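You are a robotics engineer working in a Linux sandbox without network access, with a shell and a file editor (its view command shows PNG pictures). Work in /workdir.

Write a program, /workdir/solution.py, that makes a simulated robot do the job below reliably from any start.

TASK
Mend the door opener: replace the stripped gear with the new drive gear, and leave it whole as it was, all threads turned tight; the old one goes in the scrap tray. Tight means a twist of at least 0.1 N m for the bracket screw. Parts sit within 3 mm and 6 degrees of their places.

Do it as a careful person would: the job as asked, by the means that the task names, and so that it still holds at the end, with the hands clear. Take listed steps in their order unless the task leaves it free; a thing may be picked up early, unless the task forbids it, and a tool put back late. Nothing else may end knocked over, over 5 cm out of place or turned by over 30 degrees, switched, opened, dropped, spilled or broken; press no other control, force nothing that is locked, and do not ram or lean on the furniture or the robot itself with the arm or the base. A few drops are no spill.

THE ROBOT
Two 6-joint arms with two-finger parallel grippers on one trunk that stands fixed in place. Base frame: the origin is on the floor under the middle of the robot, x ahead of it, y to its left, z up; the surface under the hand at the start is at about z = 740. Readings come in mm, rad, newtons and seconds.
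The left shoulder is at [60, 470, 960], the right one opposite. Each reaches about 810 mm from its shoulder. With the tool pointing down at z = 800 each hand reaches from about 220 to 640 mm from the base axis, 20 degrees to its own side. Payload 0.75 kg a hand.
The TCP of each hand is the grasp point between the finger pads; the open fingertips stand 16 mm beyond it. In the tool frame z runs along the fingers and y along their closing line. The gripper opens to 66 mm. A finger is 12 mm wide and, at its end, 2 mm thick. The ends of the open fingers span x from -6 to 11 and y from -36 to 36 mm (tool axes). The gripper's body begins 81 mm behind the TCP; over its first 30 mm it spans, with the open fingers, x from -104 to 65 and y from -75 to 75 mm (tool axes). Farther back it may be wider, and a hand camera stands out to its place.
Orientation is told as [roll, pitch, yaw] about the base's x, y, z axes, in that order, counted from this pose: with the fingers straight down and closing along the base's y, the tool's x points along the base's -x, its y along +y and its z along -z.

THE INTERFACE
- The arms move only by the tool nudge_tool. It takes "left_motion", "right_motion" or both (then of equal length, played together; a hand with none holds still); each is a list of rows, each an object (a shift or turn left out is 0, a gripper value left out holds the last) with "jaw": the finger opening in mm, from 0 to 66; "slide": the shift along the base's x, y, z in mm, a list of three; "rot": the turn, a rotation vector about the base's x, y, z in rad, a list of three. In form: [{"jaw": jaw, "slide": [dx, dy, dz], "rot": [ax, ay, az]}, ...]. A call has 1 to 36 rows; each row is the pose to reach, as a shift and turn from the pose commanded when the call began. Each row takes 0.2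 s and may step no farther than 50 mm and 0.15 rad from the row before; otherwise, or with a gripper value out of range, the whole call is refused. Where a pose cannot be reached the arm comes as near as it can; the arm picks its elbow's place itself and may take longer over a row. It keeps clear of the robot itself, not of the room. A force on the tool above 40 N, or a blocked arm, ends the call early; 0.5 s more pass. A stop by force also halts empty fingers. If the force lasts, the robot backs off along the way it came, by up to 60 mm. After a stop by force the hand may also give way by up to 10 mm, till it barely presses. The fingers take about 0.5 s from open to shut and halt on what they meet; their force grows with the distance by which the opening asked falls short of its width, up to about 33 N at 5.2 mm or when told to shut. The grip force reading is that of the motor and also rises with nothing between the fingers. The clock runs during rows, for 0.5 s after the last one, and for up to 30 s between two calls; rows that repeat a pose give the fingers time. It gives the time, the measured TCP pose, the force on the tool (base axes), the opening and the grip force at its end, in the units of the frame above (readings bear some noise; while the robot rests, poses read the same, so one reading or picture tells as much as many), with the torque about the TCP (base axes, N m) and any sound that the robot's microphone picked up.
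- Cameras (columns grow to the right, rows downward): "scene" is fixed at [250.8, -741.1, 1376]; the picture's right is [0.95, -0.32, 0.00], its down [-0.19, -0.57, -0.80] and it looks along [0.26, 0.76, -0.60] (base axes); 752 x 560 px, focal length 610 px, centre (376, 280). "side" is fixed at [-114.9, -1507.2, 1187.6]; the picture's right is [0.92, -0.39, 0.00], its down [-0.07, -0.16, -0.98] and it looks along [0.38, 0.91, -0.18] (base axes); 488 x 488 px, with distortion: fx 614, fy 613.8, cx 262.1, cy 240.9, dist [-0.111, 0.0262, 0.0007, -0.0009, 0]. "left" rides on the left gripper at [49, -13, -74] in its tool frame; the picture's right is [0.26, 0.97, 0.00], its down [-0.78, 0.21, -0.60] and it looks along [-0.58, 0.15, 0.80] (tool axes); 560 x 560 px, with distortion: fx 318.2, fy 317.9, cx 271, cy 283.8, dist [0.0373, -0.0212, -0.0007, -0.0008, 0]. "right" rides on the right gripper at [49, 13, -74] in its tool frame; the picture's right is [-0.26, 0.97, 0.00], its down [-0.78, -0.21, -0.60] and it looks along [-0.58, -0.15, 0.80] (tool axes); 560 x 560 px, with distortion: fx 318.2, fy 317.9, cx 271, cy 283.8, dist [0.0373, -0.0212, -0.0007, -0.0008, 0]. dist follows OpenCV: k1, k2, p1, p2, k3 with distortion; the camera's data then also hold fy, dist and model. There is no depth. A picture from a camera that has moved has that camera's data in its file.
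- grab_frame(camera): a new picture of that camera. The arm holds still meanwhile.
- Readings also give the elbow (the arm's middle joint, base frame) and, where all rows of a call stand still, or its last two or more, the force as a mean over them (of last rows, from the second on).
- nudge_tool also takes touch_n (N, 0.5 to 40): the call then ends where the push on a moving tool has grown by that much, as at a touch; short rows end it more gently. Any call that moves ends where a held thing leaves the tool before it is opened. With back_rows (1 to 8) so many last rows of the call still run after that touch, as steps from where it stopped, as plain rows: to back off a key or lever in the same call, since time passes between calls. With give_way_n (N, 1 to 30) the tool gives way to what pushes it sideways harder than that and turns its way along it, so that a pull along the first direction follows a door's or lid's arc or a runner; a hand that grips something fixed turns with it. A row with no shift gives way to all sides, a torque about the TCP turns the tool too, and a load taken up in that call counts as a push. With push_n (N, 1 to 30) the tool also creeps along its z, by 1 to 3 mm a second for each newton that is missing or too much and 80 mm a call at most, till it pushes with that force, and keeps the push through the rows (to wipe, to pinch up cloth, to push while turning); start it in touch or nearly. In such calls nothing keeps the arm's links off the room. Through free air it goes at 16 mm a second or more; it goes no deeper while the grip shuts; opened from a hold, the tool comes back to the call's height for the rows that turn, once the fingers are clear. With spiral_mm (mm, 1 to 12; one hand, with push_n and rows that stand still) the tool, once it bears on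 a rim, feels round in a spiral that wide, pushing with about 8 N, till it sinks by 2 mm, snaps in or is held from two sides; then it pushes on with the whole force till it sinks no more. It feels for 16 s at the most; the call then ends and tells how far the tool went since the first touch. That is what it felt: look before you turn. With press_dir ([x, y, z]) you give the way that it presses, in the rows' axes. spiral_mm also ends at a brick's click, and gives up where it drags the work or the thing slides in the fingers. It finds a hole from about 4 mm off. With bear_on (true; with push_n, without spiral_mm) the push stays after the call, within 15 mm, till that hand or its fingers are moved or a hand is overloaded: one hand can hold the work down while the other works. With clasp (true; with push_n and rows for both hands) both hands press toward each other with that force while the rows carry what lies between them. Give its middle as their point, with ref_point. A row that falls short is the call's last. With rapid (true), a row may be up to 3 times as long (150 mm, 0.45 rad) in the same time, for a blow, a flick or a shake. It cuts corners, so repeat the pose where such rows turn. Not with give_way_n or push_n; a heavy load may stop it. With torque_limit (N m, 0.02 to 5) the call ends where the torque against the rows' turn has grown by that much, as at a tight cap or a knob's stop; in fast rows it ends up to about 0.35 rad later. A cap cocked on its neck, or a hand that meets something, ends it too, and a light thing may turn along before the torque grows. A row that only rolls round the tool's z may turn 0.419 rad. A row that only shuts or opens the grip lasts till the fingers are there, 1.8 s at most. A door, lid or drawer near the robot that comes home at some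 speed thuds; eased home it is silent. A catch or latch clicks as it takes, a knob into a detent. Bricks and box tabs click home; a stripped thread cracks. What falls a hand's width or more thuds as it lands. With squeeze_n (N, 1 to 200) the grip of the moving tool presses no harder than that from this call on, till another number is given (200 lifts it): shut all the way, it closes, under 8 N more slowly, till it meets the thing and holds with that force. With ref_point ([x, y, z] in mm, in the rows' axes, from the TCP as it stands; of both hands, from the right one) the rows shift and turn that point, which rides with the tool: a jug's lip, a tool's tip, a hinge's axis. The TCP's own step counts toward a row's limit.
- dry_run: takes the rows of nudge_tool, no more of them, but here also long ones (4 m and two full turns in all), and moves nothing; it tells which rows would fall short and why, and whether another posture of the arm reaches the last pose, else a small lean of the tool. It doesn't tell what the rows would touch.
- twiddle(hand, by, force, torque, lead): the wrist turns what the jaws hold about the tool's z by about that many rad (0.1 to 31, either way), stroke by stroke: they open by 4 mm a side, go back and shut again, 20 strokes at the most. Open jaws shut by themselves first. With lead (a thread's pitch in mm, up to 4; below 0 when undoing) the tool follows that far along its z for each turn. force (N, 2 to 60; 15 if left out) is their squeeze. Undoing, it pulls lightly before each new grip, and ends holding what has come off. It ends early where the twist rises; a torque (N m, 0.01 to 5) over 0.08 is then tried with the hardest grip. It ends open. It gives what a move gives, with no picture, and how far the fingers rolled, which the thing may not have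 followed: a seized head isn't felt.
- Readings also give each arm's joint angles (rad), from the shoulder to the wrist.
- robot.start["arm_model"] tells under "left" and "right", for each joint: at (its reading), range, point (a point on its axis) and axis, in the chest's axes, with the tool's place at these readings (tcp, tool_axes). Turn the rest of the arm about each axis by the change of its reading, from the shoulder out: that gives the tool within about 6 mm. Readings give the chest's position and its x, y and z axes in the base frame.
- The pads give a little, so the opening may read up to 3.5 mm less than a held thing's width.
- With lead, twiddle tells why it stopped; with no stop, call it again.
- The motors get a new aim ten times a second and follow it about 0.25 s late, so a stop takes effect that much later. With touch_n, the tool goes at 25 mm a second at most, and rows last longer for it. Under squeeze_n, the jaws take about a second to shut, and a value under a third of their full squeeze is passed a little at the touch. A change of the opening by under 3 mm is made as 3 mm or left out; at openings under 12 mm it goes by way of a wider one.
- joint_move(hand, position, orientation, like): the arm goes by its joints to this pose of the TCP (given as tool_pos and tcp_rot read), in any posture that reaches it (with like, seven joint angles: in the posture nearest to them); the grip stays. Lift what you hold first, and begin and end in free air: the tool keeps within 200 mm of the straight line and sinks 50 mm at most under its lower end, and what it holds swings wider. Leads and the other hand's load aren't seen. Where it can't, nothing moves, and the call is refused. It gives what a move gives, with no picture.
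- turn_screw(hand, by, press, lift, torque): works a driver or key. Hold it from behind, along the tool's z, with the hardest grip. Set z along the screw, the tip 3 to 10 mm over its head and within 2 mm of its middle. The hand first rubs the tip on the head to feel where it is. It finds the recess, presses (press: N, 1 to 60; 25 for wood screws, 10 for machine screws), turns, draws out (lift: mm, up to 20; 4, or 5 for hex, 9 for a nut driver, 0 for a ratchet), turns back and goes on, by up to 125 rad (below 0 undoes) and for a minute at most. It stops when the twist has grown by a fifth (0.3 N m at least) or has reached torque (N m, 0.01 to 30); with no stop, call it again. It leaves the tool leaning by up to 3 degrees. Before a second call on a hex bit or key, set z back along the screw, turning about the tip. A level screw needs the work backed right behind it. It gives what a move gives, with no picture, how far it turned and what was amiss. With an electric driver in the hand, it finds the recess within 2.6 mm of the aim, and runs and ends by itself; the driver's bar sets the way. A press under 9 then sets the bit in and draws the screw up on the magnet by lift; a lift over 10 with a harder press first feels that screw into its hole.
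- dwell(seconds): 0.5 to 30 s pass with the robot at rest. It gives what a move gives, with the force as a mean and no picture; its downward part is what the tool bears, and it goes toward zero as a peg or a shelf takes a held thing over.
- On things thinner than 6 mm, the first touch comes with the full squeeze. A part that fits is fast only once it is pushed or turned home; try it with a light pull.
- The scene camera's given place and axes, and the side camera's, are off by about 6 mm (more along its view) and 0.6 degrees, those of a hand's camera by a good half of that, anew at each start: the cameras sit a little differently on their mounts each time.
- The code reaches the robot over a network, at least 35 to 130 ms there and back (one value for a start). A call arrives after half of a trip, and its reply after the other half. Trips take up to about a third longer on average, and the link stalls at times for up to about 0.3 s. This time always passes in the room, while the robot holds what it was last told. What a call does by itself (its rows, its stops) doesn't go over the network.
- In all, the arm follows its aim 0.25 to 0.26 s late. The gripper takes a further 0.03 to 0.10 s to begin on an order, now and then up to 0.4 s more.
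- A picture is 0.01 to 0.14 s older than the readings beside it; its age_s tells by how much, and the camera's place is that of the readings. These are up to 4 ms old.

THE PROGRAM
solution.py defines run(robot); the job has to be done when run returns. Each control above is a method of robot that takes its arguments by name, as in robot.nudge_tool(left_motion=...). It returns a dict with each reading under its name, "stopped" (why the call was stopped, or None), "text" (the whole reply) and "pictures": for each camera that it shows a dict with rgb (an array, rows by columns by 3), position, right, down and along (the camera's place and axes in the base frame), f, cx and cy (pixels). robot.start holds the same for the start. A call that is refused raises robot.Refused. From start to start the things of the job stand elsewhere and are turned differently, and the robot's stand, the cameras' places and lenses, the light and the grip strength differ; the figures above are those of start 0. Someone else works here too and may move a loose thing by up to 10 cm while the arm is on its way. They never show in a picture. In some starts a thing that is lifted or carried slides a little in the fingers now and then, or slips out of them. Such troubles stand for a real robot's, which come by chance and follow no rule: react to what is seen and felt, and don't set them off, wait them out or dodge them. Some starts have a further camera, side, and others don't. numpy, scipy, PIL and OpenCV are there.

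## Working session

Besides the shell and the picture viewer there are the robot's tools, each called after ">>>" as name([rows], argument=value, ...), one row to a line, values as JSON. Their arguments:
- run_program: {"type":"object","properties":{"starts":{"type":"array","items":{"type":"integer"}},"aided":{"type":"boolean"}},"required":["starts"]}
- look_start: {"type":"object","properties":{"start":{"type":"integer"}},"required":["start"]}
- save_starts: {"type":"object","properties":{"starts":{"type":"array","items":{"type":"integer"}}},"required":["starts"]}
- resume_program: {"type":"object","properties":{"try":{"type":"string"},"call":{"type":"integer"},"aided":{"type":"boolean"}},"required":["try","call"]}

Start 0 reads:
clock: 0.0
left_tool_pos: [341.3, 89.8, 1032.3]
left_tcp_rot: [0.014, 0.01, -0.005]
left_ft_force: [0.7, 0.3, 0.1]
left_moment: [0.01, -0.01, 0.01]
left_finger_gap: 66.1
left_gripper_force: 0.1
left_joint angles: [0.934, 0.422, 0.0, 1.073, 0.0, 1.663, 0.929]
left_elbow: [164.9, 328.1, 1209.0]
right_tool_pos: [322.0, -144.1, 1008.1]
right_tcp_rot: [-0.012, 0.009, 0.005]
right_ft_force: [0.3, -0.5, 0.4]
right_moment: [0.03, -0.02, 0.05]
right_finger_gap: 66.1
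right_gripper_force: 0.0
right_joint angles: [0.894, 0.218, 0.0, 1.459, 0.0, 1.48, 0.888]
right_elbow: [136.9, -374.0, 1240.0]
chest position: [-0.1, 0.1, 960.1]
chest axes: [[1.0, 0.0, 0.0], [0.0, 1.0, 0.0], [0.0, 0.0, 1.0]]
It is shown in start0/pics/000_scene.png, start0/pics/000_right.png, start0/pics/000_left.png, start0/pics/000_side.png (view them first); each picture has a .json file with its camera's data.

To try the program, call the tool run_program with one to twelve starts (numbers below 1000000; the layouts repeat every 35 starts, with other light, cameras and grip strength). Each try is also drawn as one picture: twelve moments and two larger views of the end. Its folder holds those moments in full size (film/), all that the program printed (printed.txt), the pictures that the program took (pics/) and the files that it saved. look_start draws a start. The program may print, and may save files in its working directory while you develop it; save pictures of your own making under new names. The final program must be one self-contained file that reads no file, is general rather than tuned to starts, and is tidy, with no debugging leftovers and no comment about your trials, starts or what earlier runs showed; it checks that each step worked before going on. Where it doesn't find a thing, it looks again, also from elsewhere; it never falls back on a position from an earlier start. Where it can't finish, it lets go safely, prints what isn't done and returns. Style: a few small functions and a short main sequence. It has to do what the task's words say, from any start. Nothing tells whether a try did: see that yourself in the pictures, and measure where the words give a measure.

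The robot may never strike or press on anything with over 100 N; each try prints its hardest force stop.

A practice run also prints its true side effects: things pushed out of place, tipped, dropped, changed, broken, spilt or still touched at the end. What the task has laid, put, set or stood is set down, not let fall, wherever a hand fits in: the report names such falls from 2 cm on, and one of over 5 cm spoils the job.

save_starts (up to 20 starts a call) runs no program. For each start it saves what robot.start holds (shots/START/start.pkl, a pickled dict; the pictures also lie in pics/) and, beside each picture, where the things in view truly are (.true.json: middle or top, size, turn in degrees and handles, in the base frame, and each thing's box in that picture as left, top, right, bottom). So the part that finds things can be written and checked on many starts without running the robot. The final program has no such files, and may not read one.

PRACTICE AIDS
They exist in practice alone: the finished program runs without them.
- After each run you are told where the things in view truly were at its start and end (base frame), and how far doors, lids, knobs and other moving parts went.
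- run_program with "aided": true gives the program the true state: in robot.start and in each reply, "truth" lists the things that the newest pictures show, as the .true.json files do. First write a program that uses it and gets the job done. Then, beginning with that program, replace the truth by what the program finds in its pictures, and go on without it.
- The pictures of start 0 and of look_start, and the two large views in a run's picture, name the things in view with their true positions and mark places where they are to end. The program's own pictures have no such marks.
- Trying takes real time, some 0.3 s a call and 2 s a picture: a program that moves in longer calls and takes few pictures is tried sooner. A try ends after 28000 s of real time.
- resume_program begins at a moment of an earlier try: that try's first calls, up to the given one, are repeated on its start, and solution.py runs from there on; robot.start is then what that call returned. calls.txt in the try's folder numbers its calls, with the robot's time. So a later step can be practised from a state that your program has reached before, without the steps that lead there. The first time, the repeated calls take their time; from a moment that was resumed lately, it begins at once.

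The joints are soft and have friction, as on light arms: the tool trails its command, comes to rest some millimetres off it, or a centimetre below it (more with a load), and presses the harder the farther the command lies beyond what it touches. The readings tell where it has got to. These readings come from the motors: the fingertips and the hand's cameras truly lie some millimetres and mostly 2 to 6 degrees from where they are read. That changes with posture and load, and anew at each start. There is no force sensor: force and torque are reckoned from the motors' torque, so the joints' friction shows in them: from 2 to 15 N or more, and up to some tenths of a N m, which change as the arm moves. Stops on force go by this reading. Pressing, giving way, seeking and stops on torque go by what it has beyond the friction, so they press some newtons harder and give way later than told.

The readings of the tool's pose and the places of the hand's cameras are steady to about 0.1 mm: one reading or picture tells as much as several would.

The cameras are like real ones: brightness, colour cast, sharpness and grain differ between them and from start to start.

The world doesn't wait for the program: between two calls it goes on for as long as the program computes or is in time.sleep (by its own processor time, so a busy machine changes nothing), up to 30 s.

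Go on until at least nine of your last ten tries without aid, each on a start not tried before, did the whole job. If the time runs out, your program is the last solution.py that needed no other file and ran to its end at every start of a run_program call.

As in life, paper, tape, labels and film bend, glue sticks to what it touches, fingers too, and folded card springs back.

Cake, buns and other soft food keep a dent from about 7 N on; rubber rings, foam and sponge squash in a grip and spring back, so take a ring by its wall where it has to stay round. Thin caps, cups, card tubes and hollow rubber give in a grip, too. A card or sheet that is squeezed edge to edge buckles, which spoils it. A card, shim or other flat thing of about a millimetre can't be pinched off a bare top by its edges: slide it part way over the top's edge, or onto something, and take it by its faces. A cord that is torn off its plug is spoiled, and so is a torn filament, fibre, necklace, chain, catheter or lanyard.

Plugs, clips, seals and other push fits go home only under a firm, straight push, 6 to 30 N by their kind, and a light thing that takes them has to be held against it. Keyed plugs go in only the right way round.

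```bash
cd /workdir; ls -laR . | head -50; cat start0/pics/*.json; nproc; free -g; python3 -V
```

```text
.:
total 16
drwxr-xr-x  4 agent agent 4096 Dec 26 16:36 .
drwxr-xr-x 22 root  root  4096 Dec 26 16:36 ..
drwxr-xr-x  2 agent agent 4096 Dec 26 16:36 pics
drwxr-xr-x  3 agent agent 4096 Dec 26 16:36 start0

./pics:
total 8
drwxr-xr-x 2 agent agent 4096 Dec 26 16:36 .
drwxr-xr-x 4 agent agent 4096 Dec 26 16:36 ..

./start0:
total 12
drwxr-xr-x 3 agent agent 4096 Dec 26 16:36 .
drwxr-xr-x 4 agent agent 4096 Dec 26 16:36 ..
drwxr-xr-x 2 agent agent 4096 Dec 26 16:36 pics

./start0/pics:
total 1804
drwxr-xr-x 2 agent agent   4096 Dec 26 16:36 .
drwxr-xr-x 3 agent agent   4096 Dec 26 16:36 ..
-rw-r--r-- 1 agent agent    275 Jan  1  1970 000_left.json
-rw-r--r-- 1 agent agent 440713 Jan  1  1970 000_left.png
-rw-r--r-- 1 agent agent    276 Jan  1  1970 000_right.json
-rw-r--r-- 1 agent agent 383852 Jan  1  1970 000_right.png
-rw-r--r-- 1 agent agent    197 Jan  1  1970 000_scene.json
-rw-r--r-- 1 agent agent 631507 Jan  1  1970 000_scene.png
-rw-r--r-- 1 agent agent    276 Jan  1  1970 000_side.json
-rw-r--r-- 1 agent agent 359085 Jan  1  1970 000_side.png
{"position": [293.7, 75.7, 1106.3], "right": [-0.2517, 0.9677, 0.0146], "down": [0.7823, 0.1945, 0.5918], "along": [0.5698, 0.1604, -0.8059], "f": 318.2, "cx": 271.0, "cy": 283.8, "fy": 317.9, "dist": [0.0373, -0.0212, -0.0007, -0.0008, 0], "model": "radial", "age_s": 0.024}{"position": [273.4, -130.0, 1081.9], "right": [0.2504, 0.968, -0.0153], "down": [0.782, -0.1929, 0.5927], "along": [0.5707, -0.1603, -0.8053], "f": 318.2, "cx": 271.0, "cy": 283.8, "fy": 317.9, "dist": [0.0373, -0.0212, -0.0007, -0.0008, 0], "model": "radial", "age_s": 0.03}{"position": [250.8, -741.1, 1376.0], "right": [0.9478, -0.3188, 0.0], "down":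 [-0.1901, -0.5651, -0.8028], "along": [0.2559, 0.7609, -0.5962], "f": 610.2, "cx": 376.0, "cy": 280.0, "age_s": 0.036}{"position": [-114.9, -1507.2, 1187.6], "right": [0.9204, -0.3911, 0.0], "down": [-0.0695, -0.1636, -0.9841], "along": [0.3848, 0.9057, -0.1778], "f": 614.0, "cx": 262.1, "cy": 240.9, "fy": 613.8, "dist": [-0.111, 0.0262, 0.0007, -0.0009, 0], "model": "radial", "age_s": 0.02}2
               total        used        free      shared  buff/cache   available
Mem:               3           0           3           0           0           3
Swap:              0           0           0
Python 3.13.15
```

View /workdir/start0/pics/000_scene.png

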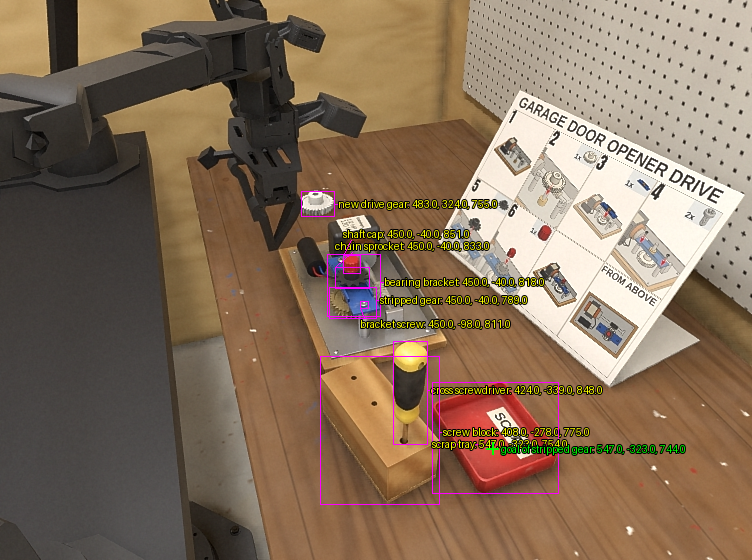

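View /workdir/start0/pics/000_right.png

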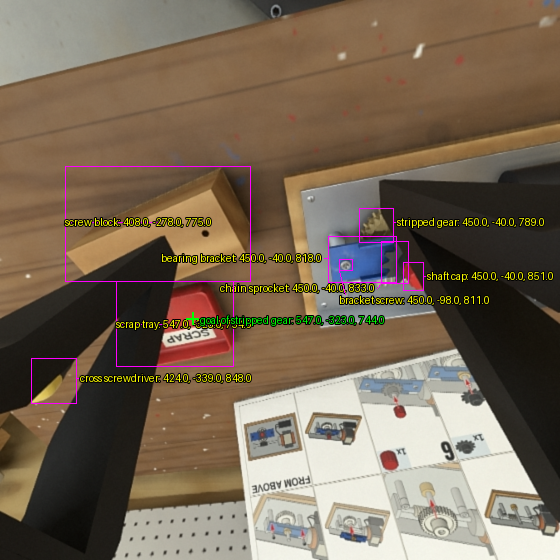

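View /workdir/start0/pics/000_left.png

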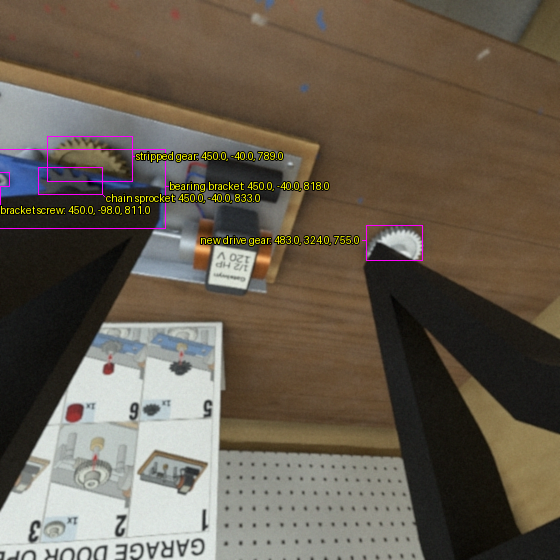

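View /workdir/start0/pics/000_side.png

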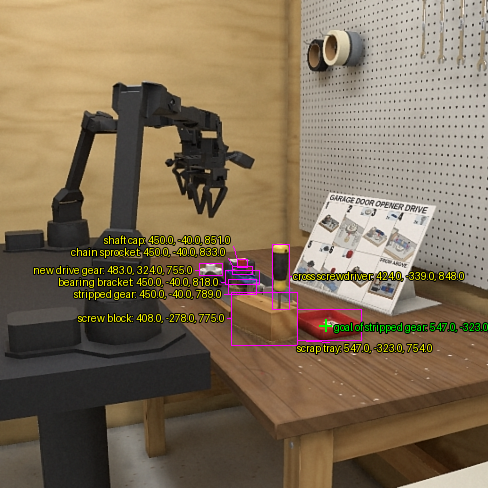

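>>> save_starts(starts=[0,1,2,3,4,5,6,7,8,9,10,11,12,13,14,15,16,17,18,19])

```text
shots/0: start.pkl, pics/000_scene.true.json, pics/000_right.true.json, pics/000_left.true.json, pics/000_side.true.json
shots/1: start.pkl, pics/000_scene.true.json, pics/000_right.true.json, pics/000_left.true.json, pics/000_side.true.json
shots/2: start.pkl, pics/000_scene.true.json, pics/000_right.true.json, pics/000_left.true.json, pics/000_side.true.json
shots/3: start.pkl, pics/000_scene.true.json, pics/000_right.true.json, pics/000_left.true.json, pics/000_side.true.json
shots/4: start.pkl, pics/000_scene.true.json, pics/000_right.true.json, pics/000_left.true.json, pics/000_side.true.json
shots/5: start.pkl, pics/000_scene.true.json, pics/000_right.true.json, pics/000_left.true.json, pics/000_side.true.json
shots/6: start.pkl, pics/000_scene.true.json, pics/000_right.true.json, pics/000_left.true.json, pics/000_side.true.json
shots/7: start.pkl, pics/000_scene.true.json, pics/000_right.true.json, pics/000_left.true.json, pics/000_side.true.json
shots/8: start.pkl, pics/000_scene.true.json, pics/000_right.true.json, pics/000_left.true.json, pics/000_side.true.json
shots/9: start.pkl, pics/000_scene.true.json, pics/000_right.true.json, pics/000_left.true.json, pics/000_side.true.json
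shots/10: start.pkl, pics/000_scene.true.json, pics/000_right.true.json, pics/000_left.true.json, pics/000_side.true.json
shots/11: start.pkl, pics/000_scene.true.json, pics/000_right.true.json, pics/000_left.true.json, pics/000_side.true.json
shots/12: start.pkl, pics/000_scene.true.json, pics/000_right.true.json, pics/000_left.true.json, pics/000_side.true.json
shots/13: start.pkl, pics/000_scene.true.json, pics/000_right.true.json, pics/000_left.true.json, pics/000_side.true.json
shots/14: start.pkl, pics/000_scene.true.json, pics/000_right.true.json, pics/000_left.true.json, pics/000_side.true.json
shots/15: start.pkl, pics/000_scene.true.json, pics/000_right.true.json, pics/000_left.true.json, pics/000_side.true.json
shots/16: start.pkl, pics/000_scene.true.json, pics/000_right.true.json, pics/000_left.true.json, pics/000_side.true.json
shots/17: start.pkl, pics/000_scene.true.json, pics/000_right.true.json, pics/000_left.true.json, pics/000_side.true.json
shots/18: start.pkl, pics/000_scene.true.json, pics/000_right.true.json, pics/000_left.true.json, pics/000_side.true.json
shots/19: start.pkl, pics/000_scene.true.json, pics/000_right.true.json, pics/000_left.true.json, pics/000_side.true.json
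```

>>> save_starts(starts=[20,21,22,23,24,25,26,27,28,29,30,31,32,33,34])

```text
shots/20: start.pkl, pics/000_scene.true.json, pics/000_right.true.json, pics/000_left.true.json, pics/000_side.true.json
shots/21: start.pkl, pics/000_scene.true.json, pics/000_right.true.json, pics/000_left.true.json, pics/000_side.true.json
shots/22: start.pkl, pics/000_scene.true.json, pics/000_right.true.json, pics/000_left.true.json, pics/000_side.true.json
shots/23: start.pkl, pics/000_scene.true.json, pics/000_right.true.json, pics/000_left.true.json, pics/000_side.true.json
shots/24: start.pkl, pics/000_scene.true.json, pics/000_right.true.json, pics/000_left.true.json, pics/000_side.true.json
shots/25: start.pkl, pics/000_scene.true.json, pics/000_right.true.json, pics/000_left.true.json, pics/000_side.true.json
shots/26: start.pkl, pics/000_scene.true.json, pics/000_right.true.json, pics/000_left.true.json, pics/000_side.true.json
shots/27: start.pkl, pics/000_scene.true.json, pics/000_right.true.json, pics/000_left.true.json, pics/000_side.true.json
shots/28: start.pkl, pics/000_scene.true.json, pics/000_right.true.json, pics/000_left.true.json, pics/000_side.true.json
shots/29: start.pkl, pics/000_scene.true.json, pics/000_right.true.json, pics/000_left.true.json, pics/000_side.true.json
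shots/30: start.pkl, pics/000_scene.true.json, pics/000_right.true.json, pics/000_left.true.json, pics/000_side.true.json
shots/31: start.pkl, pics/000_scene.true.json, pics/000_right.true.json, pics/000_left.true.json, pics/000_side.true.json
shots/32: start.pkl, pics/000_scene.true.json, pics/000_right.true.json, pics/000_left.true.json, pics/000_side.true.json
shots/33: start.pkl, pics/000_scene.true.json, pics/000_right.true.json, pics/000_left.true.json, pics/000_side.true.json
shots/34: start.pkl, pics/000_scene.true.json, pics/000_right.true.json, pics/000_left.true.json, pics/000_side.true.json
```

```bash
cd /workdir; ls shots/0 shots/0/pics; cat shots/0/pics/000_scene.true.json; python3 -c "
import pickle,pprint
d=pickle.load(open('shots/0/start.pkl','rb'))
for k,v in d.items():
    if k=='pictures':
        for c,p in v.items(): print(c,{a:(b if a!='rgb' else b.shape) for a,b in p.items()})
    else: print(k,v)
"; pip list 2>/dev/null
```

```text
shots/0:
pics
start.pkl

shots/0/pics:
000_left.json
000_left.png
000_left.true.json
000_right.json
000_right.png
000_right.true.json
000_scene.json
000_scene.png
000_scene.true.json
000_side.json
000_side.png
000_side.true.json
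{"time_s": 0.0, "things": [{"name": "new drive gear", "centre": [483.0, 324.0, 755.0], "size": [71.0, 71.0, 30.0], "yaw": -6.0, "tilt": 0, "foot_top_z": [740.0, 770.0], "box": [301, 191, 334, 216]}, {"name": "bearing bracket", "centre": [450.0, -40.0, 818.0], "size": [144.0, 40.0, 13.0], "yaw": -90.0, "tilt": 0, "foot_top_z": [812.0, 825.0], "box": [327, 254, 380, 316]}, {"name": "chain sprocket", "centre": [450.0, -40.0, 833.0], "size": [50.0, 50.0, 17.0], "yaw": -90.0, "tilt": 0, "foot_top_z": [825.0, 842.0], "box": [335, 267, 369, 288]}, {"name": "bracket screw", "centre": [450.0, -98.0, 811.0], "size": [11.0, 11.0, 18.0], "yaw": -90.0, "tilt": 0, "foot_top_z": [802.0, 820.0], "box": [360, 301, 368, 308]}, {"name": "shaft cap", "centre": [450.0, -40.0, 851.0], "size": [24.0, 23.0, 17.0], "yaw": -90.0, "tilt": 0, "foot_top_z": [842.0, 859.0], "box": [343, 255, 360, 273]}, {"name": "stripped gear", "centre": [450.0, -40.0, 789.0], "size": [71.0, 71.0, 30.0], "yaw": -90.0, "tilt": 0, "foot_top_z": [774.0, 804.0], "box": [329, 287, 376, 318]}, {"name": "scrap tray inside", "top": [547.0, -323.0, 744.0], "size": [100.0, 120.0], "yaw": 4.0}, {"name": "cross screwdriver", "centre": [424.0, -339.0, 848.0], "size": [204.0, 34.0, 31.0], "yaw": -96.0, "tilt": 86, "foot_top_z": [745.0, 951.0], "handles": [[424.0, -335.0, 905.0]], "box": [393, 341, 427, 444]}, {"name": "screw block", "centre": [408.0, -278.0, 775.0], "size": [162.0, 70.0, 70.0], "yaw": -78.0, "tilt": 0, "foot_top_z": [740.0, 810.0], "box": [320, 356, 439, 504]}, {"name": "scrap tray", "centre": [547.0, -323.0, 754.0], "size": [130.0, 110.0, 28.0], "yaw": -86.0, "tilt": 0, "foot_top_z": [740.0, 768.0], "box": [432, 382, 558, 493]}]}stopped None
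text clock: 0.0
left_tool_pos: [341.3, 89.8, 1032.3]
left_tcp_rot: [0.014, 0.01, -0.005]
left_ft_force: [0.7, 0.3, 0.1]
left_moment: [0.01, -0.01, 0.01]
left_finger_gap: 66.1
left_gripper_force: 0.1
left_joint angles: [0.934, 0.422, 0.0, 1.073, 0.0, 1.663, 0.929]
left_elbow: [164.9, 328.1, 1209.0]
right_tool_pos: [322.0, -144.1, 1008.1]
right_tcp_rot: [-0.012, 0.009, 0.005]
right_ft_force: [0.3, -0.5, 0.4]
right_moment: [0.03, -0.02, 0.05]
right_finger_gap: 66.1
right_gripper_force: 0.0
right_joint angles: [0.894, 0.218, 0.0, 1.459, 0.0, 1.48, 0.888]
right_elbow: [136.9, -374.0, 1240.0]
chest position: [-0.1, 0.1, 960.1]
chest axes: [[1.0, 0.0, 0.0], [0.0, 1.0, 0.0], [0.0, 0.0, 1.0]]
clock 0.0
left_tool_pos [341.3, 89.8, 1032.3]
left_tcp_rot [0.014, 0.01, -0.005]
left_ft_force [0.7, 0.3, 0.1]
left_moment [0.01, -0.01, 0.01]
left_finger_gap 66.1
left_gripper_force 0.1
left_joint angles [0.934, 0.422, 0.0, 1.073, 0.0, 1.663, 0.929]
left_elbow [164.9, 328.1, 1209.0]
right_tool_pos [322.0, -144.1, 1008.1]
right_tcp_rot [-0.012, 0.009, 0.005]
right_ft_force [0.3, -0.5, 0.4]
right_moment [0.03, -0.02, 0.05]
right_finger_gap 66.1
right_gripper_force 0.0
right_joint angles [0.894, 0.218, 0.0, 1.459, 0.0, 1.48, 0.888]
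right_elbow [136.9, -374.0, 1240.0]
chest position [-0.1, 0.1, 960.1]
chest axes [[1.0, 0.0, 0.0], [0.0, 1.0, 0.0], [0.0, 0.0, 1.0]]
scene {'position': array([ 250.8, -741.1, 1376. ]), 'right': array([ 0.9478, -0.3188,  0.    ]), 'down': array([-0.1901, -0.5651, -0.8028]), 'along': array([ 0.2559,  0.7609, -0.5962]), 'f': 610.2, 'cx': 376.0, 'cy': 280.0, 'age_s': 0.036, 'rgb': (560, 752, 3)}
right {'position': array([ 273.4, -130. , 1081.9]), 'right': array([ 0.2504,  0.968 , -0.0153]), 'down': array([ 0.782 , -0.1929,  0.5927]), 'along': array([ 0.5707, -0.1603, -0.8053]), 'f': 318.2, 'cx': 271.0, 'cy': 283.8, 'fy': 317.9, 'dist': array([ 0.0373, -0.0212, -0.0007, -0.0008,  0.    ]), 'model': 'radial', 'age_s': 0.03, 'rgb': (560, 560, 3)}
left {'position': array([ 293.7,   75.7, 1106.3]), 'right': array([-0.2517,  0.9677,  0.0146]), 'down': array([0.7823, 0.1945, 0.5918]), 'along': array([ 0.5698,  0.1604, -0.8059]), 'f': 318.2, 'cx': 271.0, 'cy': 283.8, 'fy': 317.9, 'dist': array([ 0.0373, -0.0212, -0.0007, -0.0008,  0.    ]), 'model': 'radial', 'age_s': 0.024, 'rgb': (560, 560, 3)}
side {'position': array([ -114.9, -1507.2,  1187.6]), 'right': array([ 0.9204, -0.3911,  0.    ]), 'down': array([-0.0695, -0.1636, -0.9841]), 'along': array([ 0.3848,  0.9057, -0.1778]), 'f': 614.0, 'cx': 262.1, 'cy': 240.9, 'fy': 613.8, 'dist': array([-0.111 ,  0.0262,  0.0007, -0.0009,  0.    ]), 'model': 'radial', 'age_s': 0.02, 'rgb': (488, 488, 3)}
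arm_model {'left': {'at': [0.9341, 0.4215, 0.0, 1.07373, 0.0007, 1.6633, 0.92852], 'range': [[-3.05433, 3.05433], [-1.81514, 1.22173], [0.0, 0.0], [0.03491, 3.10669], [-3.05433, 3.05433], [-1.8326, 2.19911], [-3.05433, 3.05433]], 'point': [[60.0, 470.0, -48.1], [60.0, 470.0, 0.0], [60.0, 470.0, 0.0], [165.3, 327.6, 249.4], [283.9, 167.2, 264.4], [343.1, 87.1, 272.0], [342.0, 88.5, 167.2]], 'axis': [[0.0, 0.0, -1.0], [0.8041, 0.5945, 0.0], [0.0, 0.0, 0.0], [0.8041, 0.5945, 0.0], [-0.5928, 0.8018, -0.0754], [0.8041, 0.5945, -0.0006], [0.0106, -0.0133, 0.9999]], 'slides': [False, False, False, False, False, False, False], 'tcp': [341.1, 89.7, 72.3], 'tool_axes': [[-0.9999, 0.0048, 0.0099], [0.0049, 0.9999, 0.0133], [-0.0099, 0.0133, -0.9999]]}, 'right': {'at': [0.89448, 0.21869, 0.0, 1.45927, -0.00052, 1.47934, 0.88855], 'range': [[-3.05433, 3.05433], [-1.81514, 1.22173], [0.0, 0.0], [0.03491, 3.10669], [-3.05433, 3.05433], [-1.8326, 2.19911], [-3.05433, 3.05433]], 'point': [[60.0, -470.0, -48.0], [60.0, -470.0, 0.0], [60.0, -470.0, 0.0], [137.1, -373.9, 279.9], [261.6, -218.8, 258.5], [323.8, -141.3, 247.8], [322.9, -142.6, 143.1]], 'axis': [[0.0, 0.0, 1.0], [-0.7799, 0.626, 0.0], [0.0, 0.0, 0.0], [-0.7799, 0.626, 0.0], [0.6224, 0.7754, -0.107], [-0.7799, 0.6259, -0.0006], [-0.0095, -0.0127, -0.9999]], 'slides': [False, False, False, False, False, False, False], 'tcp': [322.0, -143.8, 48.1], 'tool_axes': [[-0.9999, -0.0051, 0.0087], [-0.0052, 0.9999, -0.0126], [-0.0087, -0.0127, -0.9999]]}}
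```

```bash
cd /workdir; python3 -c "
import json,pickle,numpy as np
for s in range(35):
    th={}
    for c in ['scene','right','left','side']:
        try:
            for t in json.load(open(f'shots/{s}/pics/000_{c}.true.json'))['things']: th.setdefault(t['name'],t)
        except Exception as e: print(e)
    d=pickle.load(open(f'shots/{s}/start.pkl','rb'))
    print(s, list(d['pictures']), d['pictures']['scene']['position'], d['left_tool_pos'], d['right_tool_pos'])
    for n,t in th.items():
        if n in ('scrap tray inside',) : continue
        print('    ',n,t.get('centre'),t['size'],t['yaw'],t.get('tilt'))
" | head -150; python3 -c "import cv2,scipy,numpy;print(cv2.__version__,scipy.__version__,numpy.__version__)"; python3 -c "import matplotlib" ; python3 -c "import torch"; python3 -c "import sklearn"; which gcc g++
```

```text
0 ['scene', 'right', 'left', 'side'] [ 250.8 -741.1 1376. ] [341.3, 89.8, 1032.3] [322.0, -144.1, 1008.1]
     new drive gear [483.0, 324.0, 755.0] [71.0, 71.0, 30.0] -6.0 0
     bearing bracket [450.0, -40.0, 818.0] [144.0, 40.0, 13.0] -90.0 0
     chain sprocket [450.0, -40.0, 833.0] [50.0, 50.0, 17.0] -90.0 0
     bracket screw [450.0, -98.0, 811.0] [11.0, 11.0, 18.0] -90.0 0
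     shaft cap [450.0, -40.0, 851.0] [24.0, 23.0, 17.0] -90.0 0
     stripped gear [450.0, -40.0, 789.0] [71.0, 71.0, 30.0] -90.0 0
     cross screwdriver [424.0, -339.0, 848.0] [204.0, 34.0, 31.0] -96.0 86
     screw block [408.0, -278.0, 775.0] [162.0, 70.0, 70.0] -78.0 0
     scrap tray [547.0, -323.0, 754.0] [130.0, 110.0, 28.0] -86.0 0
1 ['scene', 'right', 'left', 'side'] [ 356.5 -733.6 1519.1] [281.5, 64.0, 1044.5] [290.1, -202.7, 1135.4]
     new drive gear [377.0, 179.0, 755.0] [71.0, 71.0, 30.0] -69.0 0
     bearing bracket [450.0, -90.0, 818.0] [144.0, 40.0, 13.0] -90.0 0
     chain sprocket [450.0, -90.0, 833.0] [50.0, 50.0, 17.0] -90.0 0
     bracket screw [450.0, -32.0, 811.0] [11.0, 11.0, 18.0] -90.0 0
     shaft cap [450.0, -90.0, 851.0] [24.0, 23.0, 17.0] -90.0 0
     stripped gear [450.0, -90.0, 789.0] [71.0, 71.0, 30.0] -90.0 0
     cross screwdriver [458.0, -364.0, 848.0] [204.0, 34.0, 31.0] -91.0 86
     screw block [437.0, -304.0, 775.0] [162.0, 70.0, 70.0] -73.0 0
2 ['scene', 'right', 'left', 'side'] [ 460.5  760.9 1451.6] [355.1, 220.2, 1059.8] [330.8, -122.5, 1031.0]
     new drive gear [603.0, 124.0, 755.0] [71.0, 71.0, 30.0] 151.0 0
     bearing bracket [450.0, 60.0, 818.0] [144.0, 40.0, 13.0] -90.0 0
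     chain sprocket [450.0, 60.0, 833.0] [50.0, 50.0, 17.0] -90.0 0
     bracket screw [450.0, 118.0, 811.0] [11.0, 11.0, 18.0] -90.0 0
     shaft cap [450.0, 60.0, 851.0] [24.0, 23.0, 17.0] -90.0 0
     stripped gear [450.0, 60.0, 789.0] [71.0, 71.0, 30.0] -90.0 0
     cross screwdriver [332.0, -287.0, 848.0] [204.0, 34.0, 31.0] -124.0 86
     screw block [346.0, -225.0, 775.0] [162.0, 70.0, 70.0] -106.0 0
     scrap tray [627.0, -147.0, 754.0] [130.0, 110.0, 28.0] -79.0 0
3 ['scene', 'right', 'left', 'side'] [ 737.8 -518.8 1479.5] [368.4, 196.0, 1008.2] [332.8, -114.7, 1034.8]
     new drive gear [480.0, 429.0, 755.0] [71.0, 71.0, 30.0] -46.0 0
     bearing bracket [450.0, 60.0, 818.0] [144.0, 40.0, 13.0] -90.0 0
     chain sprocket [450.0, 60.0, 833.0] [50.0, 50.0, 17.0] -90.0 0
     bracket screw [450.0, 118.0, 811.0] [11.0, 11.0, 18.0] -90.0 0
     shaft cap [450.0, 60.0, 851.0] [24.0, 23.0, 17.0] -90.0 0
     stripped gear [450.0, 60.0, 789.0] [71.0, 71.0, 30.0] -90.0 0
     cross screwdriver [352.0, -187.0, 848.0] [204.0, 34.0, 31.0] -95.0 86
     screw block [334.0, -126.0, 775.0] [162.0, 70.0, 70.0] -77.0 0
     scrap tray [545.0, -194.0, 754.0] [130.0, 110.0, 28.0] -74.0 0
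4 ['scene', 'right', 'left', 'side'] [ 754.7 -197.1 1575.6] [280.5, 216.4, 1129.1] [286.9, -33.6, 1073.5]
     new drive gear [366.0, 326.0, 755.0] [71.0, 71.0, 30.0] 27.0 0
     bearing bracket [350.0, 60.0, 818.0] [144.0, 40.0, 13.0] -90.0 0
     chain sprocket [350.0, 60.0, 833.0] [50.0, 50.0, 17.0] -90.0 0
     bracket screw [350.0, 118.0, 811.0] [11.0, 11.0, 18.0] -90.0 0
     shaft cap [350.0, 60.0, 851.0] [24.0, 23.0, 17.0] -90.0 0
     stripped gear [350.0, 60.0, 789.0] [71.0, 71.0, 30.0] -90.0 0
     cross screwdriver [315.0, -286.0, 848.0] [204.0, 34.0, 31.0] -118.0 86
     screw block [323.0, -224.0, 775.0] [162.0, 70.0, 70.0] -100.0 0
     scrap tray [466.0, -116.0, 754.0] [130.0, 110.0, 28.0] -77.0 0
5 ['scene', 'right', 'left', 'side'] [ 567.1 -565.3 1565.4] [341.3, 87.6, 1007.4] [322.4, -143.7, 1035.3]
     new drive gear [399.0, 272.0, 755.0] [71.0, 71.0, 30.0] -113.0 0
     bearing bracket [400.0, -40.0, 818.0] [144.0, 40.0, 13.0] -90.0 0
     chain sprocket [400.0, -40.0, 833.0] [50.0, 50.0, 17.0] -90.0 0
     bracket screw [400.0, 18.0, 811.0] [11.0, 11.0, 18.0] -90.0 0
     shaft cap [400.0, -40.0, 851.0] [24.0, 23.0, 17.0] -90.0 0
     stripped gear [400.0, -40.0, 789.0] [71.0, 71.0, 30.0] -90.0 0
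     cross screwdriver [424.0, -335.0, 848.0] [204.0, 34.0, 31.0] -105.0 86
     screw block [418.0, -272.0, 775.0] [162.0, 70.0, 70.0] -87.0 0
     scrap tray [538.0, -281.0, 754.0] [130.0, 110.0, 28.0] -97.0 0
6 ['scene', 'right', 'left', 'side'] [  64.6  758.2 1406.5] [267.0, 111.4, 1086.7] [322.7, -142.5, 1008.7]
     new drive gear [635.0, 357.0, 755.0] [71.0, 71.0, 30.0] 88.0 0
     bearing bracket [400.0, 10.0, 818.0] [144.0, 40.0, 13.0] -90.0 0
     chain sprocket [400.0, 10.0, 833.0] [50.0, 50.0, 17.0] -90.0 0
     bracket screw [400.0, 68.0, 811.0] [11.0, 11.0, 18.0] -90.0 0
     shaft cap [400.0, 10.0, 851.0] [24.0, 23.0, 17.0] -90.0 0
     stripped gear [400.0, 10.0, 789.0] [71.0, 71.0, 30.0] -90.0 0
     cross screwdriver [294.0, -321.0, 848.0] [204.0, 34.0, 31.0] -114.0 86
     screw block [299.0, -258.0, 775.0] [162.0, 70.0, 70.0] -96.0 0
     scrap tray [520.0, -204.0, 754.0] [130.0, 110.0, 28.0] -69.0 0
     leaflet [719.0, -56.0, 873.0] [420.0, 193.0, 265.0] -87.0 0
7 ['scene', 'right', 'left', 'side'] [ -19.1 -771.7 1879.8] [332.2, 118.8, 1007.9] [327.2, -130.4, 1008.1]
     new drive gear [641.0, 381.0, 755.0] [71.0, 71.0, 30.0] -109.0 0
     bearing bracket [450.0, -40.0, 818.0] [144.0, 40.0, 13.0] -90.0 0
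     chain sprocket [450.0, -40.0, 833.0] [50.0, 50.0, 17.0] -90.0 0
     bracket screw [450.0, -98.0, 811.0] [11.0, 11.0, 18.0] -90.0 0
     shaft cap [450.0, -40.0, 851.0] [24.0, 23.0, 17.0] -90.0 0
     stripped gear [450.0, -40.0, 789.0] [71.0, 71.0, 30.0] -90.0 0
     cross screwdriver [345.0, -405.0, 848.0] [204.0, 34.0, 31.0] -97.0 86
     screw block [330.0, -343.0, 775.0] [162.0, 70.0, 70.0] -79.0 0
     leaflet [692.0, 30.0, 873.0] [420.0, 193.0, 265.0] -89.0 0
     scrap tray [575.0, -323.0, 754.0] [130.0, 110.0, 28.0] -106.0 0
8 ['scene', 'right', 'left', 'side'] [ 297.3 -555.  1436.7] [336.3, 248.8, 1090.3] [343.8, -77.3, 1007.1]
     new drive gear [526.0, 341.0, 755.0] [71.0, 71.0, 30.0] 95.0 0
     bearing bracket [450.0, 60.0, 818.0] [144.0, 40.0, 13.0] -90.0 0
     chain sprocket [450.0, 60.0, 833.0] [50.0, 50.0, 17.0] -90.0 0
     bracket screw [450.0, 118.0, 811.0] [11.0, 11.0, 18.0] -90.0 0
     shaft cap [450.0, 60.0, 851.0] [24.0, 23.0, 17.0] -90.0 0
     stripped gear [450.0, 60.0, 789.0] [71.0, 71.0, 30.0] -90.0 0
     cross screwdriver [340.0, -227.0, 848.0] [204.0, 34.0, 31.0] -121.0 86
     screw block [351.0, -165.0, 775.0] [162.0, 70.0, 70.0] -103.0 0
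     scrap tray [589.0, -158.0, 754.0] [130.0, 110.0, 28.0] -110.0 0
9 ['scene', 'right', 'left', 'side'] [ 738.5  394.  1525.1] [337.4, 101.3, 1047.8] [351.7, -225.6, 1056.2]
     new drive gear [350.0, 224.0, 755.0] [71.0, 71.0, 30.0] -66.0 0
     bearing bracket [400.0, -40.0, 818.0] [144.0, 40.0, 13.0] -90.0 0
     chain sprocket [400.0, -40.0, 833.0] [50.0, 50.0, 17.0] -90.0 0
     bracket screw [400.0, 18.0, 811.0] [11.0, 11.0, 18.0] -90.0 0
     shaft cap [400.0, -40.0, 851.0] [24.0, 23.0, 17.0] -90.0 0
     stripped gear [400.0, -40.0, 789.0] [71.0, 71.0, 30.0] -90.0 0
     cross screwdriver [318.0, -344.0, 848.0] [204.0, 34.0, 31.0] -108.0 86
     screw block [315.0, -280.0, 775.0] [162.0, 70.0, 70.0] -90.0 0
     scrap tray [476.0, -228.0, 754.0] [130.0, 110.0, 28.0] -98.0 0
10 ['scene', 'right', 'left', 'side'] [ 118.9  687.9 1396.8] [330.3, 125.2, 1029.9] [334.3, -111.7, 1007.5]
     new drive gear [523.0, 304.0, 755.0] [71.0, 71.0, 30.0] 75.0 0
     bearing bracket [400.0, 10.0, 818.0] [144.0, 40.0, 13.0] -90.0 0
     chain sprocket [400.0, 10.0, 833.0] [50.0, 50.0, 17.0] -90.0 0
     bracket screw [400.0, 68.0, 811.0] [11.0, 11.0, 18.0] -90.0 0
     shaft cap [400.0, 10.0, 851.0] [24.0, 23.0, 17.0] -90.0 0
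     stripped gear [400.0, 10.0, 789.0] [71.0, 71.0, 30.0] -90.0 0
     cross screwdriver [335.0, -335.0, 848.0] [204.0, 34.0, 31.0] -112.0 86
     screw block [337.0, -271.0, 775.0] [162.0, 70.0, 70.0] -94.0 0
     scrap tray [634.0, -214.0, 754.0] [130.0, 110.0, 28.0] -99.0 0
11 ['scene', 'right', 'left', 'side'] [  256.9 -1040.1  1695. ] [283.1, 57.0, 1083.9] [287.9, -204.4, 1117.0]
     new drive gear [670.0, 300.0, 755.0] [71.0, 71.0, 30.0] -31.0 0
     bearing bracket [450.0, -90.0, 818.0] [144.0, 40.0, 13.0] -90.0 0
     chain sprocket [450.0, -90.0, 833.0] [50.0, 50.0, 17.0] -90.0 0
     bracket screw [450.0, -32.0, 811.0] [11.0, 11.0, 18.0] -90.0 0
     shaft cap [450.0, -90.0, 851.0] [24.0, 23.0, 17.0] -90.0 0
     stripped gear [450.0, -90.0, 789.0] [71.0, 71.0, 30.0] -90.0 0
     cross screwdriver [352.0, -446.0, 848.0] [204.0, 34.0, 31.0] -130.0 86
     screw block [373.0, -386.0, 775.0] [162.0, 70.0, 70.0] -112.0 0
12 ['scene', 'right', 'left', 'side'] [ 612.7  602.3 1433.2] [356.1, 216.8, 1039.1] [338.9, -96.9, 1007.5]
     new drive gear [508.0, 221.0, 755.0] [71.0, 71.0, 30.0] 101.0 0
     bearing bracket [350.0, 60.0, 818.0] [144.0, 40.0, 13.0] -90.0 0
     chain sprocket [350.0, 60.0, 833.0] [50.0, 50.0, 17.0] -90.0 0
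     bracket screw [350.0, 118.0, 811.0] [11.0, 11.0, 18.0] -90.0 0
     shaft cap [350.0, 60.0, 851.0] [24.0, 23.0, 17.0] -90.0 0
     stripped gear [350.0, 60.0, 789.0] [71.0, 71.0, 30.0] -90.0 0
     cross screwdriver [341.0, -289.0, 848.0] [204.0, 34.0, 31.0] -120.0 86
     screw block [352.0, -227.0, 775.0] [162.0, 70.0, 70.0] -102.0 0
     scrap tray [496.0, -139.0, 754.0] [130.0, 110.0, 28.0] -92.0 0
     leaflet [714.0, 93.0, 873.0] [420.0, 193.0, 265.0] -80.0 0
13 ['scene', 'right', 'left', 'side'] [ 379.8  695.5 1468.6] [341.1, 241.2, 1089.9] [333.1, -114.7, 1044.0]
     new drive gear [551.0, 277.0, 755.0] [71.0, 71.0, 30.0] 89.0 0
     bearing bracket [350.0, 60.0, 818.0] [144.0, 40.0, 13.0] -90.0 0
     chain sprocket [350.0, 60.0, 833.0] [50.0, 50.0, 17.0] -90.0 0
     bracket screw [350.0, 118.0, 811.0] [11.0, 11.0, 18.0] -90.0 0
     shaft cap [350.0, 60.0, 851.0] [24.0, 23.0, 17.0] -90.0 0
     stripped gear [350.0, 60.0, 789.0] [71.0, 71.0, 30.0] -90.0 0
     cross screwdriver [334.0, -264.0, 848.0] [204.0, 34.0, 31.0] -98.0 86
     screw block [320.0, -202.0, 775.0] [162.0, 70.0, 70.0] -80.0 0
     scrap tray [476.0, -155.0, 754.0] [130.0, 110.0, 28.0] -123.0 0
     leaflet [710.0, -8.0, 873.0] [420.0, 193.0, 265.0] -81.0 0
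14 ['scene', 'right', 'left', 'side'] [ 168.3  666.2 1354.4] [317.9, 153.7, 1035.1] [267.1, -109.2, 1066.8]
     new drive gear [644.0, 134.0, 755.0] [71.0, 71.0, 30.0] 132.0 0
     bearing bracket [450.0, 60.0, 818.0] [144.0, 40.0, 13.0] -90.0 0
     chain sprocket [450.0, 60.0, 833.0] [50.0, 50.0, 17.0] -90.0 0
     bracket screw [450.0, 118.0, 811.0] [11.0, 11.0, 18.0] -90.0 0
     shaft cap [450.0, 60.0, 851.0] [24.0, 23.0, 17.0] -90.0 0
     stripped gear [450.0, 60.0, 789.0] [71.0, 71.0, 30.0] -90.0 0
     cross screwdriver [331.0, -310.0, 848.0] [204.0, 34.0, 31.0] -109.0 86
4.12.0 1.16.1 2.3.5Traceback (most recent call last):
  File "<string>", line 13, in <module>
    print('    ',n,t.get('centre'),t['size'],t['yaw'],t.get('tilt'))
    ~~~~~^^^^^^^^^^^^^^^^^^^^^^^^^^^^^^^^^^^^^^^^^^^^^^^^^^^^^^^^^^^
BrokenPipeError: [Errno 32] Broken pipe
Traceback (most recent call last):
  File "<string>", line 1, in <module>
    import matplotlib
ModuleNotFoundError: No module named 'matplotlib'
Traceback (most recent call last):
  File "<string>", line 1, in <module>
    import torch
ModuleNotFoundError: No module named 'torch'
Traceback (most recent call last):
  File "<string>", line 1, in <module>
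    import sklearn
ModuleNotFoundError: No module named 'sklearn'
which: no gcc in (/usr/local/sbin:/usr/local/bin:/usr/sbin:/usr/bin:/sbin:/bin)
which: no g++ in (/usr/local/sbin:/usr/local/bin:/usr/sbin:/usr/bin:/sbin:/bin)
```

View /workdir/shots/0/pics/000_scene.png

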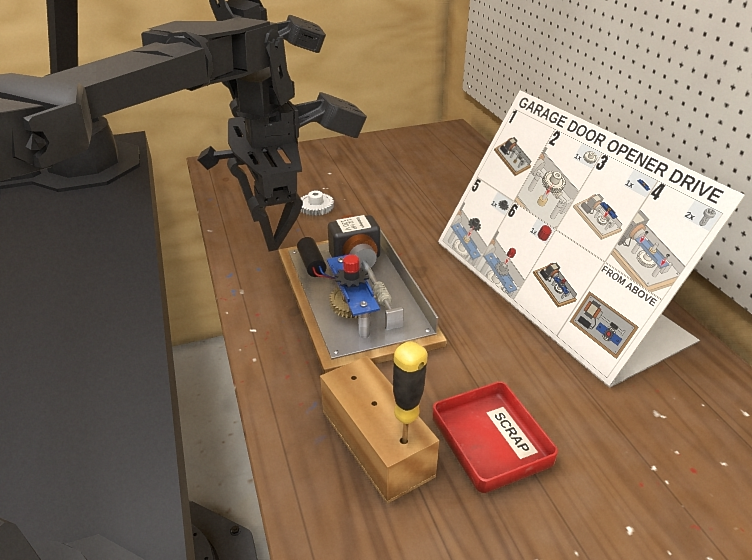

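```bash
cd /workdir; mkdir -p dev; cat > dev/util.py <<'E'
import json,pickle,numpy as np,cv2
def truth(s):
    th={}
    for c in ['scene','right','left','side']:
        try:
            for t in json.load(open(f'/workdir/shots/{s}/pics/000_{c}.true.json'))['things']:
                key=t['name']
                if key in th and th[key].get('centre')!=t.get('centre'): key=key+' b'
                th.setdefault(key,t)
        except FileNotFoundError: pass
    return th
def start(s): return pickle.load(open(f'/workdir/shots/{s}/start.pkl','rb'))
def sheet(ims,cols,path,size=None):
    if size: ims=[cv2.resize(i,size,interpolation=cv2.INTER_AREA) for i in ims]
    h=max(i.shape[0] for i in ims); w=max(i.shape[1] for i in ims)
    rows=(len(ims)+cols-1)//cols
    out=np.zeros((rows*h,cols*w,3),np.uint8)
    for k,i in enumerate(ims): out[k//cols*h:k//cols*h+i.shape[0],k%cols*w:k%cols*w+i.shape[1]]=i
    cv2.imwrite(path,out)
E
cd dev; python3 -c "
from util import *
for s in range(35):
    th=truth(s); d=start(s)
    g=lambda n: [int(v) for v in th[n]['centre'][:2]]+[int(th[n]['yaw'])] if n in th else None
    print(s,len(d['pictures']),d['pictures']['scene']['position'].astype(int),'shaft',g('shaft cap'),'scr',g('bracket screw'),g('bracket screw b'),'new',g('new drive gear'),'blk',g('screw block'),'drv',g('cross screwdriver'),'tray',g('scrap tray'),'leaf',g('leaflet'), set(th)-{'shaft cap','bracket screw','new drive gear','screw block','cross screwdriver','scrap tray','leaflet','scrap tray inside','bearing bracket','chain sprocket','stripped gear'})
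im=cv2.imread('/workdir/shots/0/pics/000_scene.png')
cv2.imwrite('a.png',cv2.resize(im[80:400,430:752],None,fx=4,fy=4,interpolation=cv2.INTER_CUBIC))
cv2.imwrite('b.png',cv2.resize(im[180:380,260:460],None,fx=5,fy=5,interpolation=cv2.INTER_CUBIC))
ims=[cv2.imread(f'/workdir/shots/{s}/pics/000_scene.png') for s in range(35)]
sheet(ims[:12],3,'s1.png',(600,447));sheet(ims[12:24],3,'s2.png',(600,447));sheet(ims[24:],3,'s3.png',(600,447))
"
```

```text
0 4 [ 250 -741 1376] shaft [450, -40, -90] scr [450, -98, -90] None new [483, 324, -6] blk [408, -278, -78] drv [424, -339, -96] tray [547, -323, -86] leaf None set()
1 4 [ 356 -733 1519] shaft [450, -90, -90] scr [450, -32, -90] [450, -148, -90] new [377, 179, -69] blk [437, -304, -73] drv [458, -364, -91] tray None leaf None {'bracket screw b'}
2 4 [ 460  760 1451] shaft [450, 60, -90] scr [450, 118, -90] [450, 2, -90] new [603, 124, 151] blk [346, -225, -106] drv [332, -287, -124] tray [627, -147, -79] leaf None {'bracket screw b'}
3 4 [ 737 -518 1479] shaft [450, 60, -90] scr [450, 118, -90] [450, 2, -90] new [480, 429, -46] blk [334, -126, -77] drv [352, -187, -95] tray [545, -194, -74] leaf None {'bracket screw b'}
4 4 [ 754 -197 1575] shaft [350, 60, -90] scr [350, 118, -90] [350, 2, -90] new [366, 326, 27] blk [323, -224, -100] drv [315, -286, -118] tray [466, -116, -77] leaf None {'bracket screw b'}
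5 4 [ 567 -565 1565] shaft [400, -40, -90] scr [400, 18, -90] [400, -98, -90] new [399, 272, -113] blk [418, -272, -87] drv [424, -335, -105] tray [538, -281, -97] leaf None {'bracket screw b'}
6 4 [  64  758 1406] shaft [400, 10, -90] scr [400, 68, -90] [400, -48, -90] new [635, 357, 88] blk [299, -258, -96] drv [294, -321, -114] tray [520, -204, -69] leaf [719, -56, -87] {'bracket screw b'}
7 4 [ -19 -771 1879] shaft [450, -40, -90] scr [450, -98, -90] None new [641, 381, -109] blk [330, -343, -79] drv [345, -405, -97] tray [575, -323, -106] leaf [692, 30, -89] set()
8 4 [ 297 -555 1436] shaft [450, 60, -90] scr [450, 118, -90] [450, 2, -90] new [526, 341, 95] blk [351, -165, -103] drv [340, -227, -121] tray [589, -158, -110] leaf None {'bracket screw b'}
9 4 [ 738  394 1525] shaft [400, -40, -90] scr [400, 18, -90] [400, -98, -90] new [350, 224, -66] blk [315, -280, -90] drv [318, -344, -108] tray [476, -228, -98] leaf None {'bracket screw b'}
10 4 [ 118  687 1396] shaft [400, 10, -90] scr [400, 68, -90] [400, -48, -90] new [523, 304, 75] blk [337, -271, -94] drv [335, -335, -112] tray [634, -214, -99] leaf None {'bracket screw b'}
11 4 [  256 -1040  1695] shaft [450, -90, -90] scr [450, -32, -90] [450, -148, -90] new [670, 300, -31] blk [373, -386, -112] drv [352, -446, -130] tray None leaf None {'bracket screw b'}
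12 4 [ 612  602 1433] shaft [350, 60, -90] scr [350, 118, -90] [350, 2, -90] new [508, 221, 101] blk [352, -227, -102] drv [341, -289, -120] tray [496, -139, -92] leaf [714, 93, -80] {'bracket screw b'}
13 4 [ 379  695 1468] shaft [350, 60, -90] scr [350, 118, -90] [350, 2, -90] new [551, 277, 89] blk [320, -202, -80] drv [334, -264, -98] tray [476, -155, -123] leaf [710, -8, -81] {'bracket screw b'}
14 4 [ 168  666 1354] shaft [450, 60, -90] scr [450, 118, -90] [450, 2, -90] new [644, 134, 132] blk [329, -247, -91] drv [331, -310, -109] tray None leaf None {'bracket screw b'}
15 4 [  16 -431 1511] shaft [400, 60, -90] scr [400, 118, -90] [400, 2, -90] new [464, 322, -63] blk [386, -256, -76] drv [404, -317, -94] tray [529, -180, -89] leaf [742, -42, -87] {'bracket screw b'}
16 4 [ 414  625 1483] shaft [400, 10, -90] scr [400, 68, -90] [400, -48, -90] new [462, 263, -57] blk [313, -242, -81] drv [327, -304, -99] tray [435, -196, -88] leaf None {'bracket screw b'}
17 4 [  74  704 1469] shaft [400, 60, -90] scr [400, 118, -90] [400, 2, -90] new [431, 427, 90] blk [388, -264, -117] drv [362, -322, -135] tray [552, -148, -118] leaf None {'bracket screw b'}
18 4 [ 187  662 1406] shaft [400, 10, -90] scr [400, 68, -90] [400, -48, -90] new [447, 272, 172] blk [343, -293, -109] drv [325, -353, -127] tray [581, -247, -118] leaf None {'bracket screw b'}
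19 4 [ 359  508 1572] shaft [450, 60, -90] scr [450, 118, -90] [450, 2, -90] new [603, 188, 148] blk [428, -154, -76] drv [447, -215, -94] tray [586, -123, -98] leaf None {'bracket screw b'}
20 4 [ 190 -657 1464] shaft [450, -40, -90] scr [450, 18, -90] [450, -98, -90] new [594, 290, 73] blk [343, -264, -81] drv [356, -325, -99] tray [498, -275, -104] leaf None {'bracket screw b'}
21 4 [ 719 -514 1519] shaft [400, 10, -90] scr [400, 68, -90] [400, -48, -90] new [539, 358, -81] blk [335, -319, -108] drv [318, -380, -126] tray [523, -210, -70] leaf None {'bracket screw b'}
22 4 [ 352  513 1527] shaft [450, -140, -90] scr [450, -82, -90] [450, -198, -90] new [487, 181, -106] blk [349, -447, -60] drv [384, -501, -78] tray None leaf None {'bracket screw b'}
23 4 [   2  274 1603] shaft [350, -40, -90] scr [350, 18, -90] [350, -98, -90] new [505, 149, 157] blk [325, -240, -93] drv [325, -303, -111] tray [496, -286, -104] leaf [709, -2, -87] {'bracket screw b'}
24 4 [  99 -703 1364] shaft [400, -40, -90] scr [400, 18, -90] [400, -98, -90] new [466, 219, 119] blk [321, -252, -65] drv [350, -308, -83] tray [484, -276, -62] leaf [695, 50, -92] {'bracket screw b'}
25 4 [ -14 -974 1667] shaft [350, -90, -90] scr [350, -32, -90] [350, -148, -90] new [492, 149, -155] blk [326, -316, -111] drv [307, -377, -129] tray [498, -344, -72] leaf [705, -1, -79] {'bracket screw b'}
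26 4 [ 297  568 1568] shaft [450, 10, -90] scr [450, 68, -90] [450, -48, -90] new [585, 292, 28] blk [397, -301, -92] drv [398, -365, -110] tray [578, -189, -97] leaf None {'bracket screw b'}
27 4 [ 620 -673 1487] shaft [350, -40, -90] scr [350, 18, -90] [350, -98, -90] new [517, -20, 92] blk [329, -322, -100] drv [321, -385, -118] tray [491, -242, -64] leaf [721, 22, -97] {'bracket screw b'}
28 4 [ 784 -383 1640] shaft [450, -40, -90] scr [450, 18, -90] [450, -98, -90] new [504, 326, -130] blk [393, -365, -63] drv [424, -420, -81] tray None leaf None {'bracket screw b'}
29 4 [ 190 -637 1514] shaft [400, 10, -90] scr [400, 68, -90] [400, -48, -90] new [683, 300, 117] blk [300, -233, -90] drv [302, -296, -108] tray [473, -228, -91] leaf None {'bracket screw b'}
30 4 [ 117  519 1455] shaft [400, -40, -90] scr [400, 18, -90] [400, -98, -90] new [554, 169, -107] blk [346, -329, -56] drv [383, -379, -74] tray None leaf None {'bracket screw b'}
31 4 [ 167  724 1443] shaft [400, 10, -90] scr [400, 68, -90] [400, -48, -90] new [530, 378, 179] blk [307, -265, -81] drv [320, -327, -99] tray [429, -247, -92] leaf None {'bracket screw b'}
32 4 [ 384 -654 1411] shaft [450, 60, -90] scr [450, 118, -90] [450, 2, -90] new [612, 176, 76] blk [360, -173, -103] drv [349, -235, -121] tray [674, -151, -125] leaf None {'bracket screw b'}
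33 4 [ 142  630 1559] shaft [450, 60, -90] scr [450, 118, -90] [450, 2, -90] new [669, 333, -54] blk [349, -182, -58] drv [385, -234, -76] tray [526, -141, -123] leaf None {'bracket screw b'}
34 4 [ 242  758 1356] shaft [450, 60, -90] scr [450, 118, -90] [450, 2, -90] new [514, 344, -29] blk [357, -257, -62] drv [389, -311, -80] tray [582, -211, -104] leaf None {'bracket screw b'}
```

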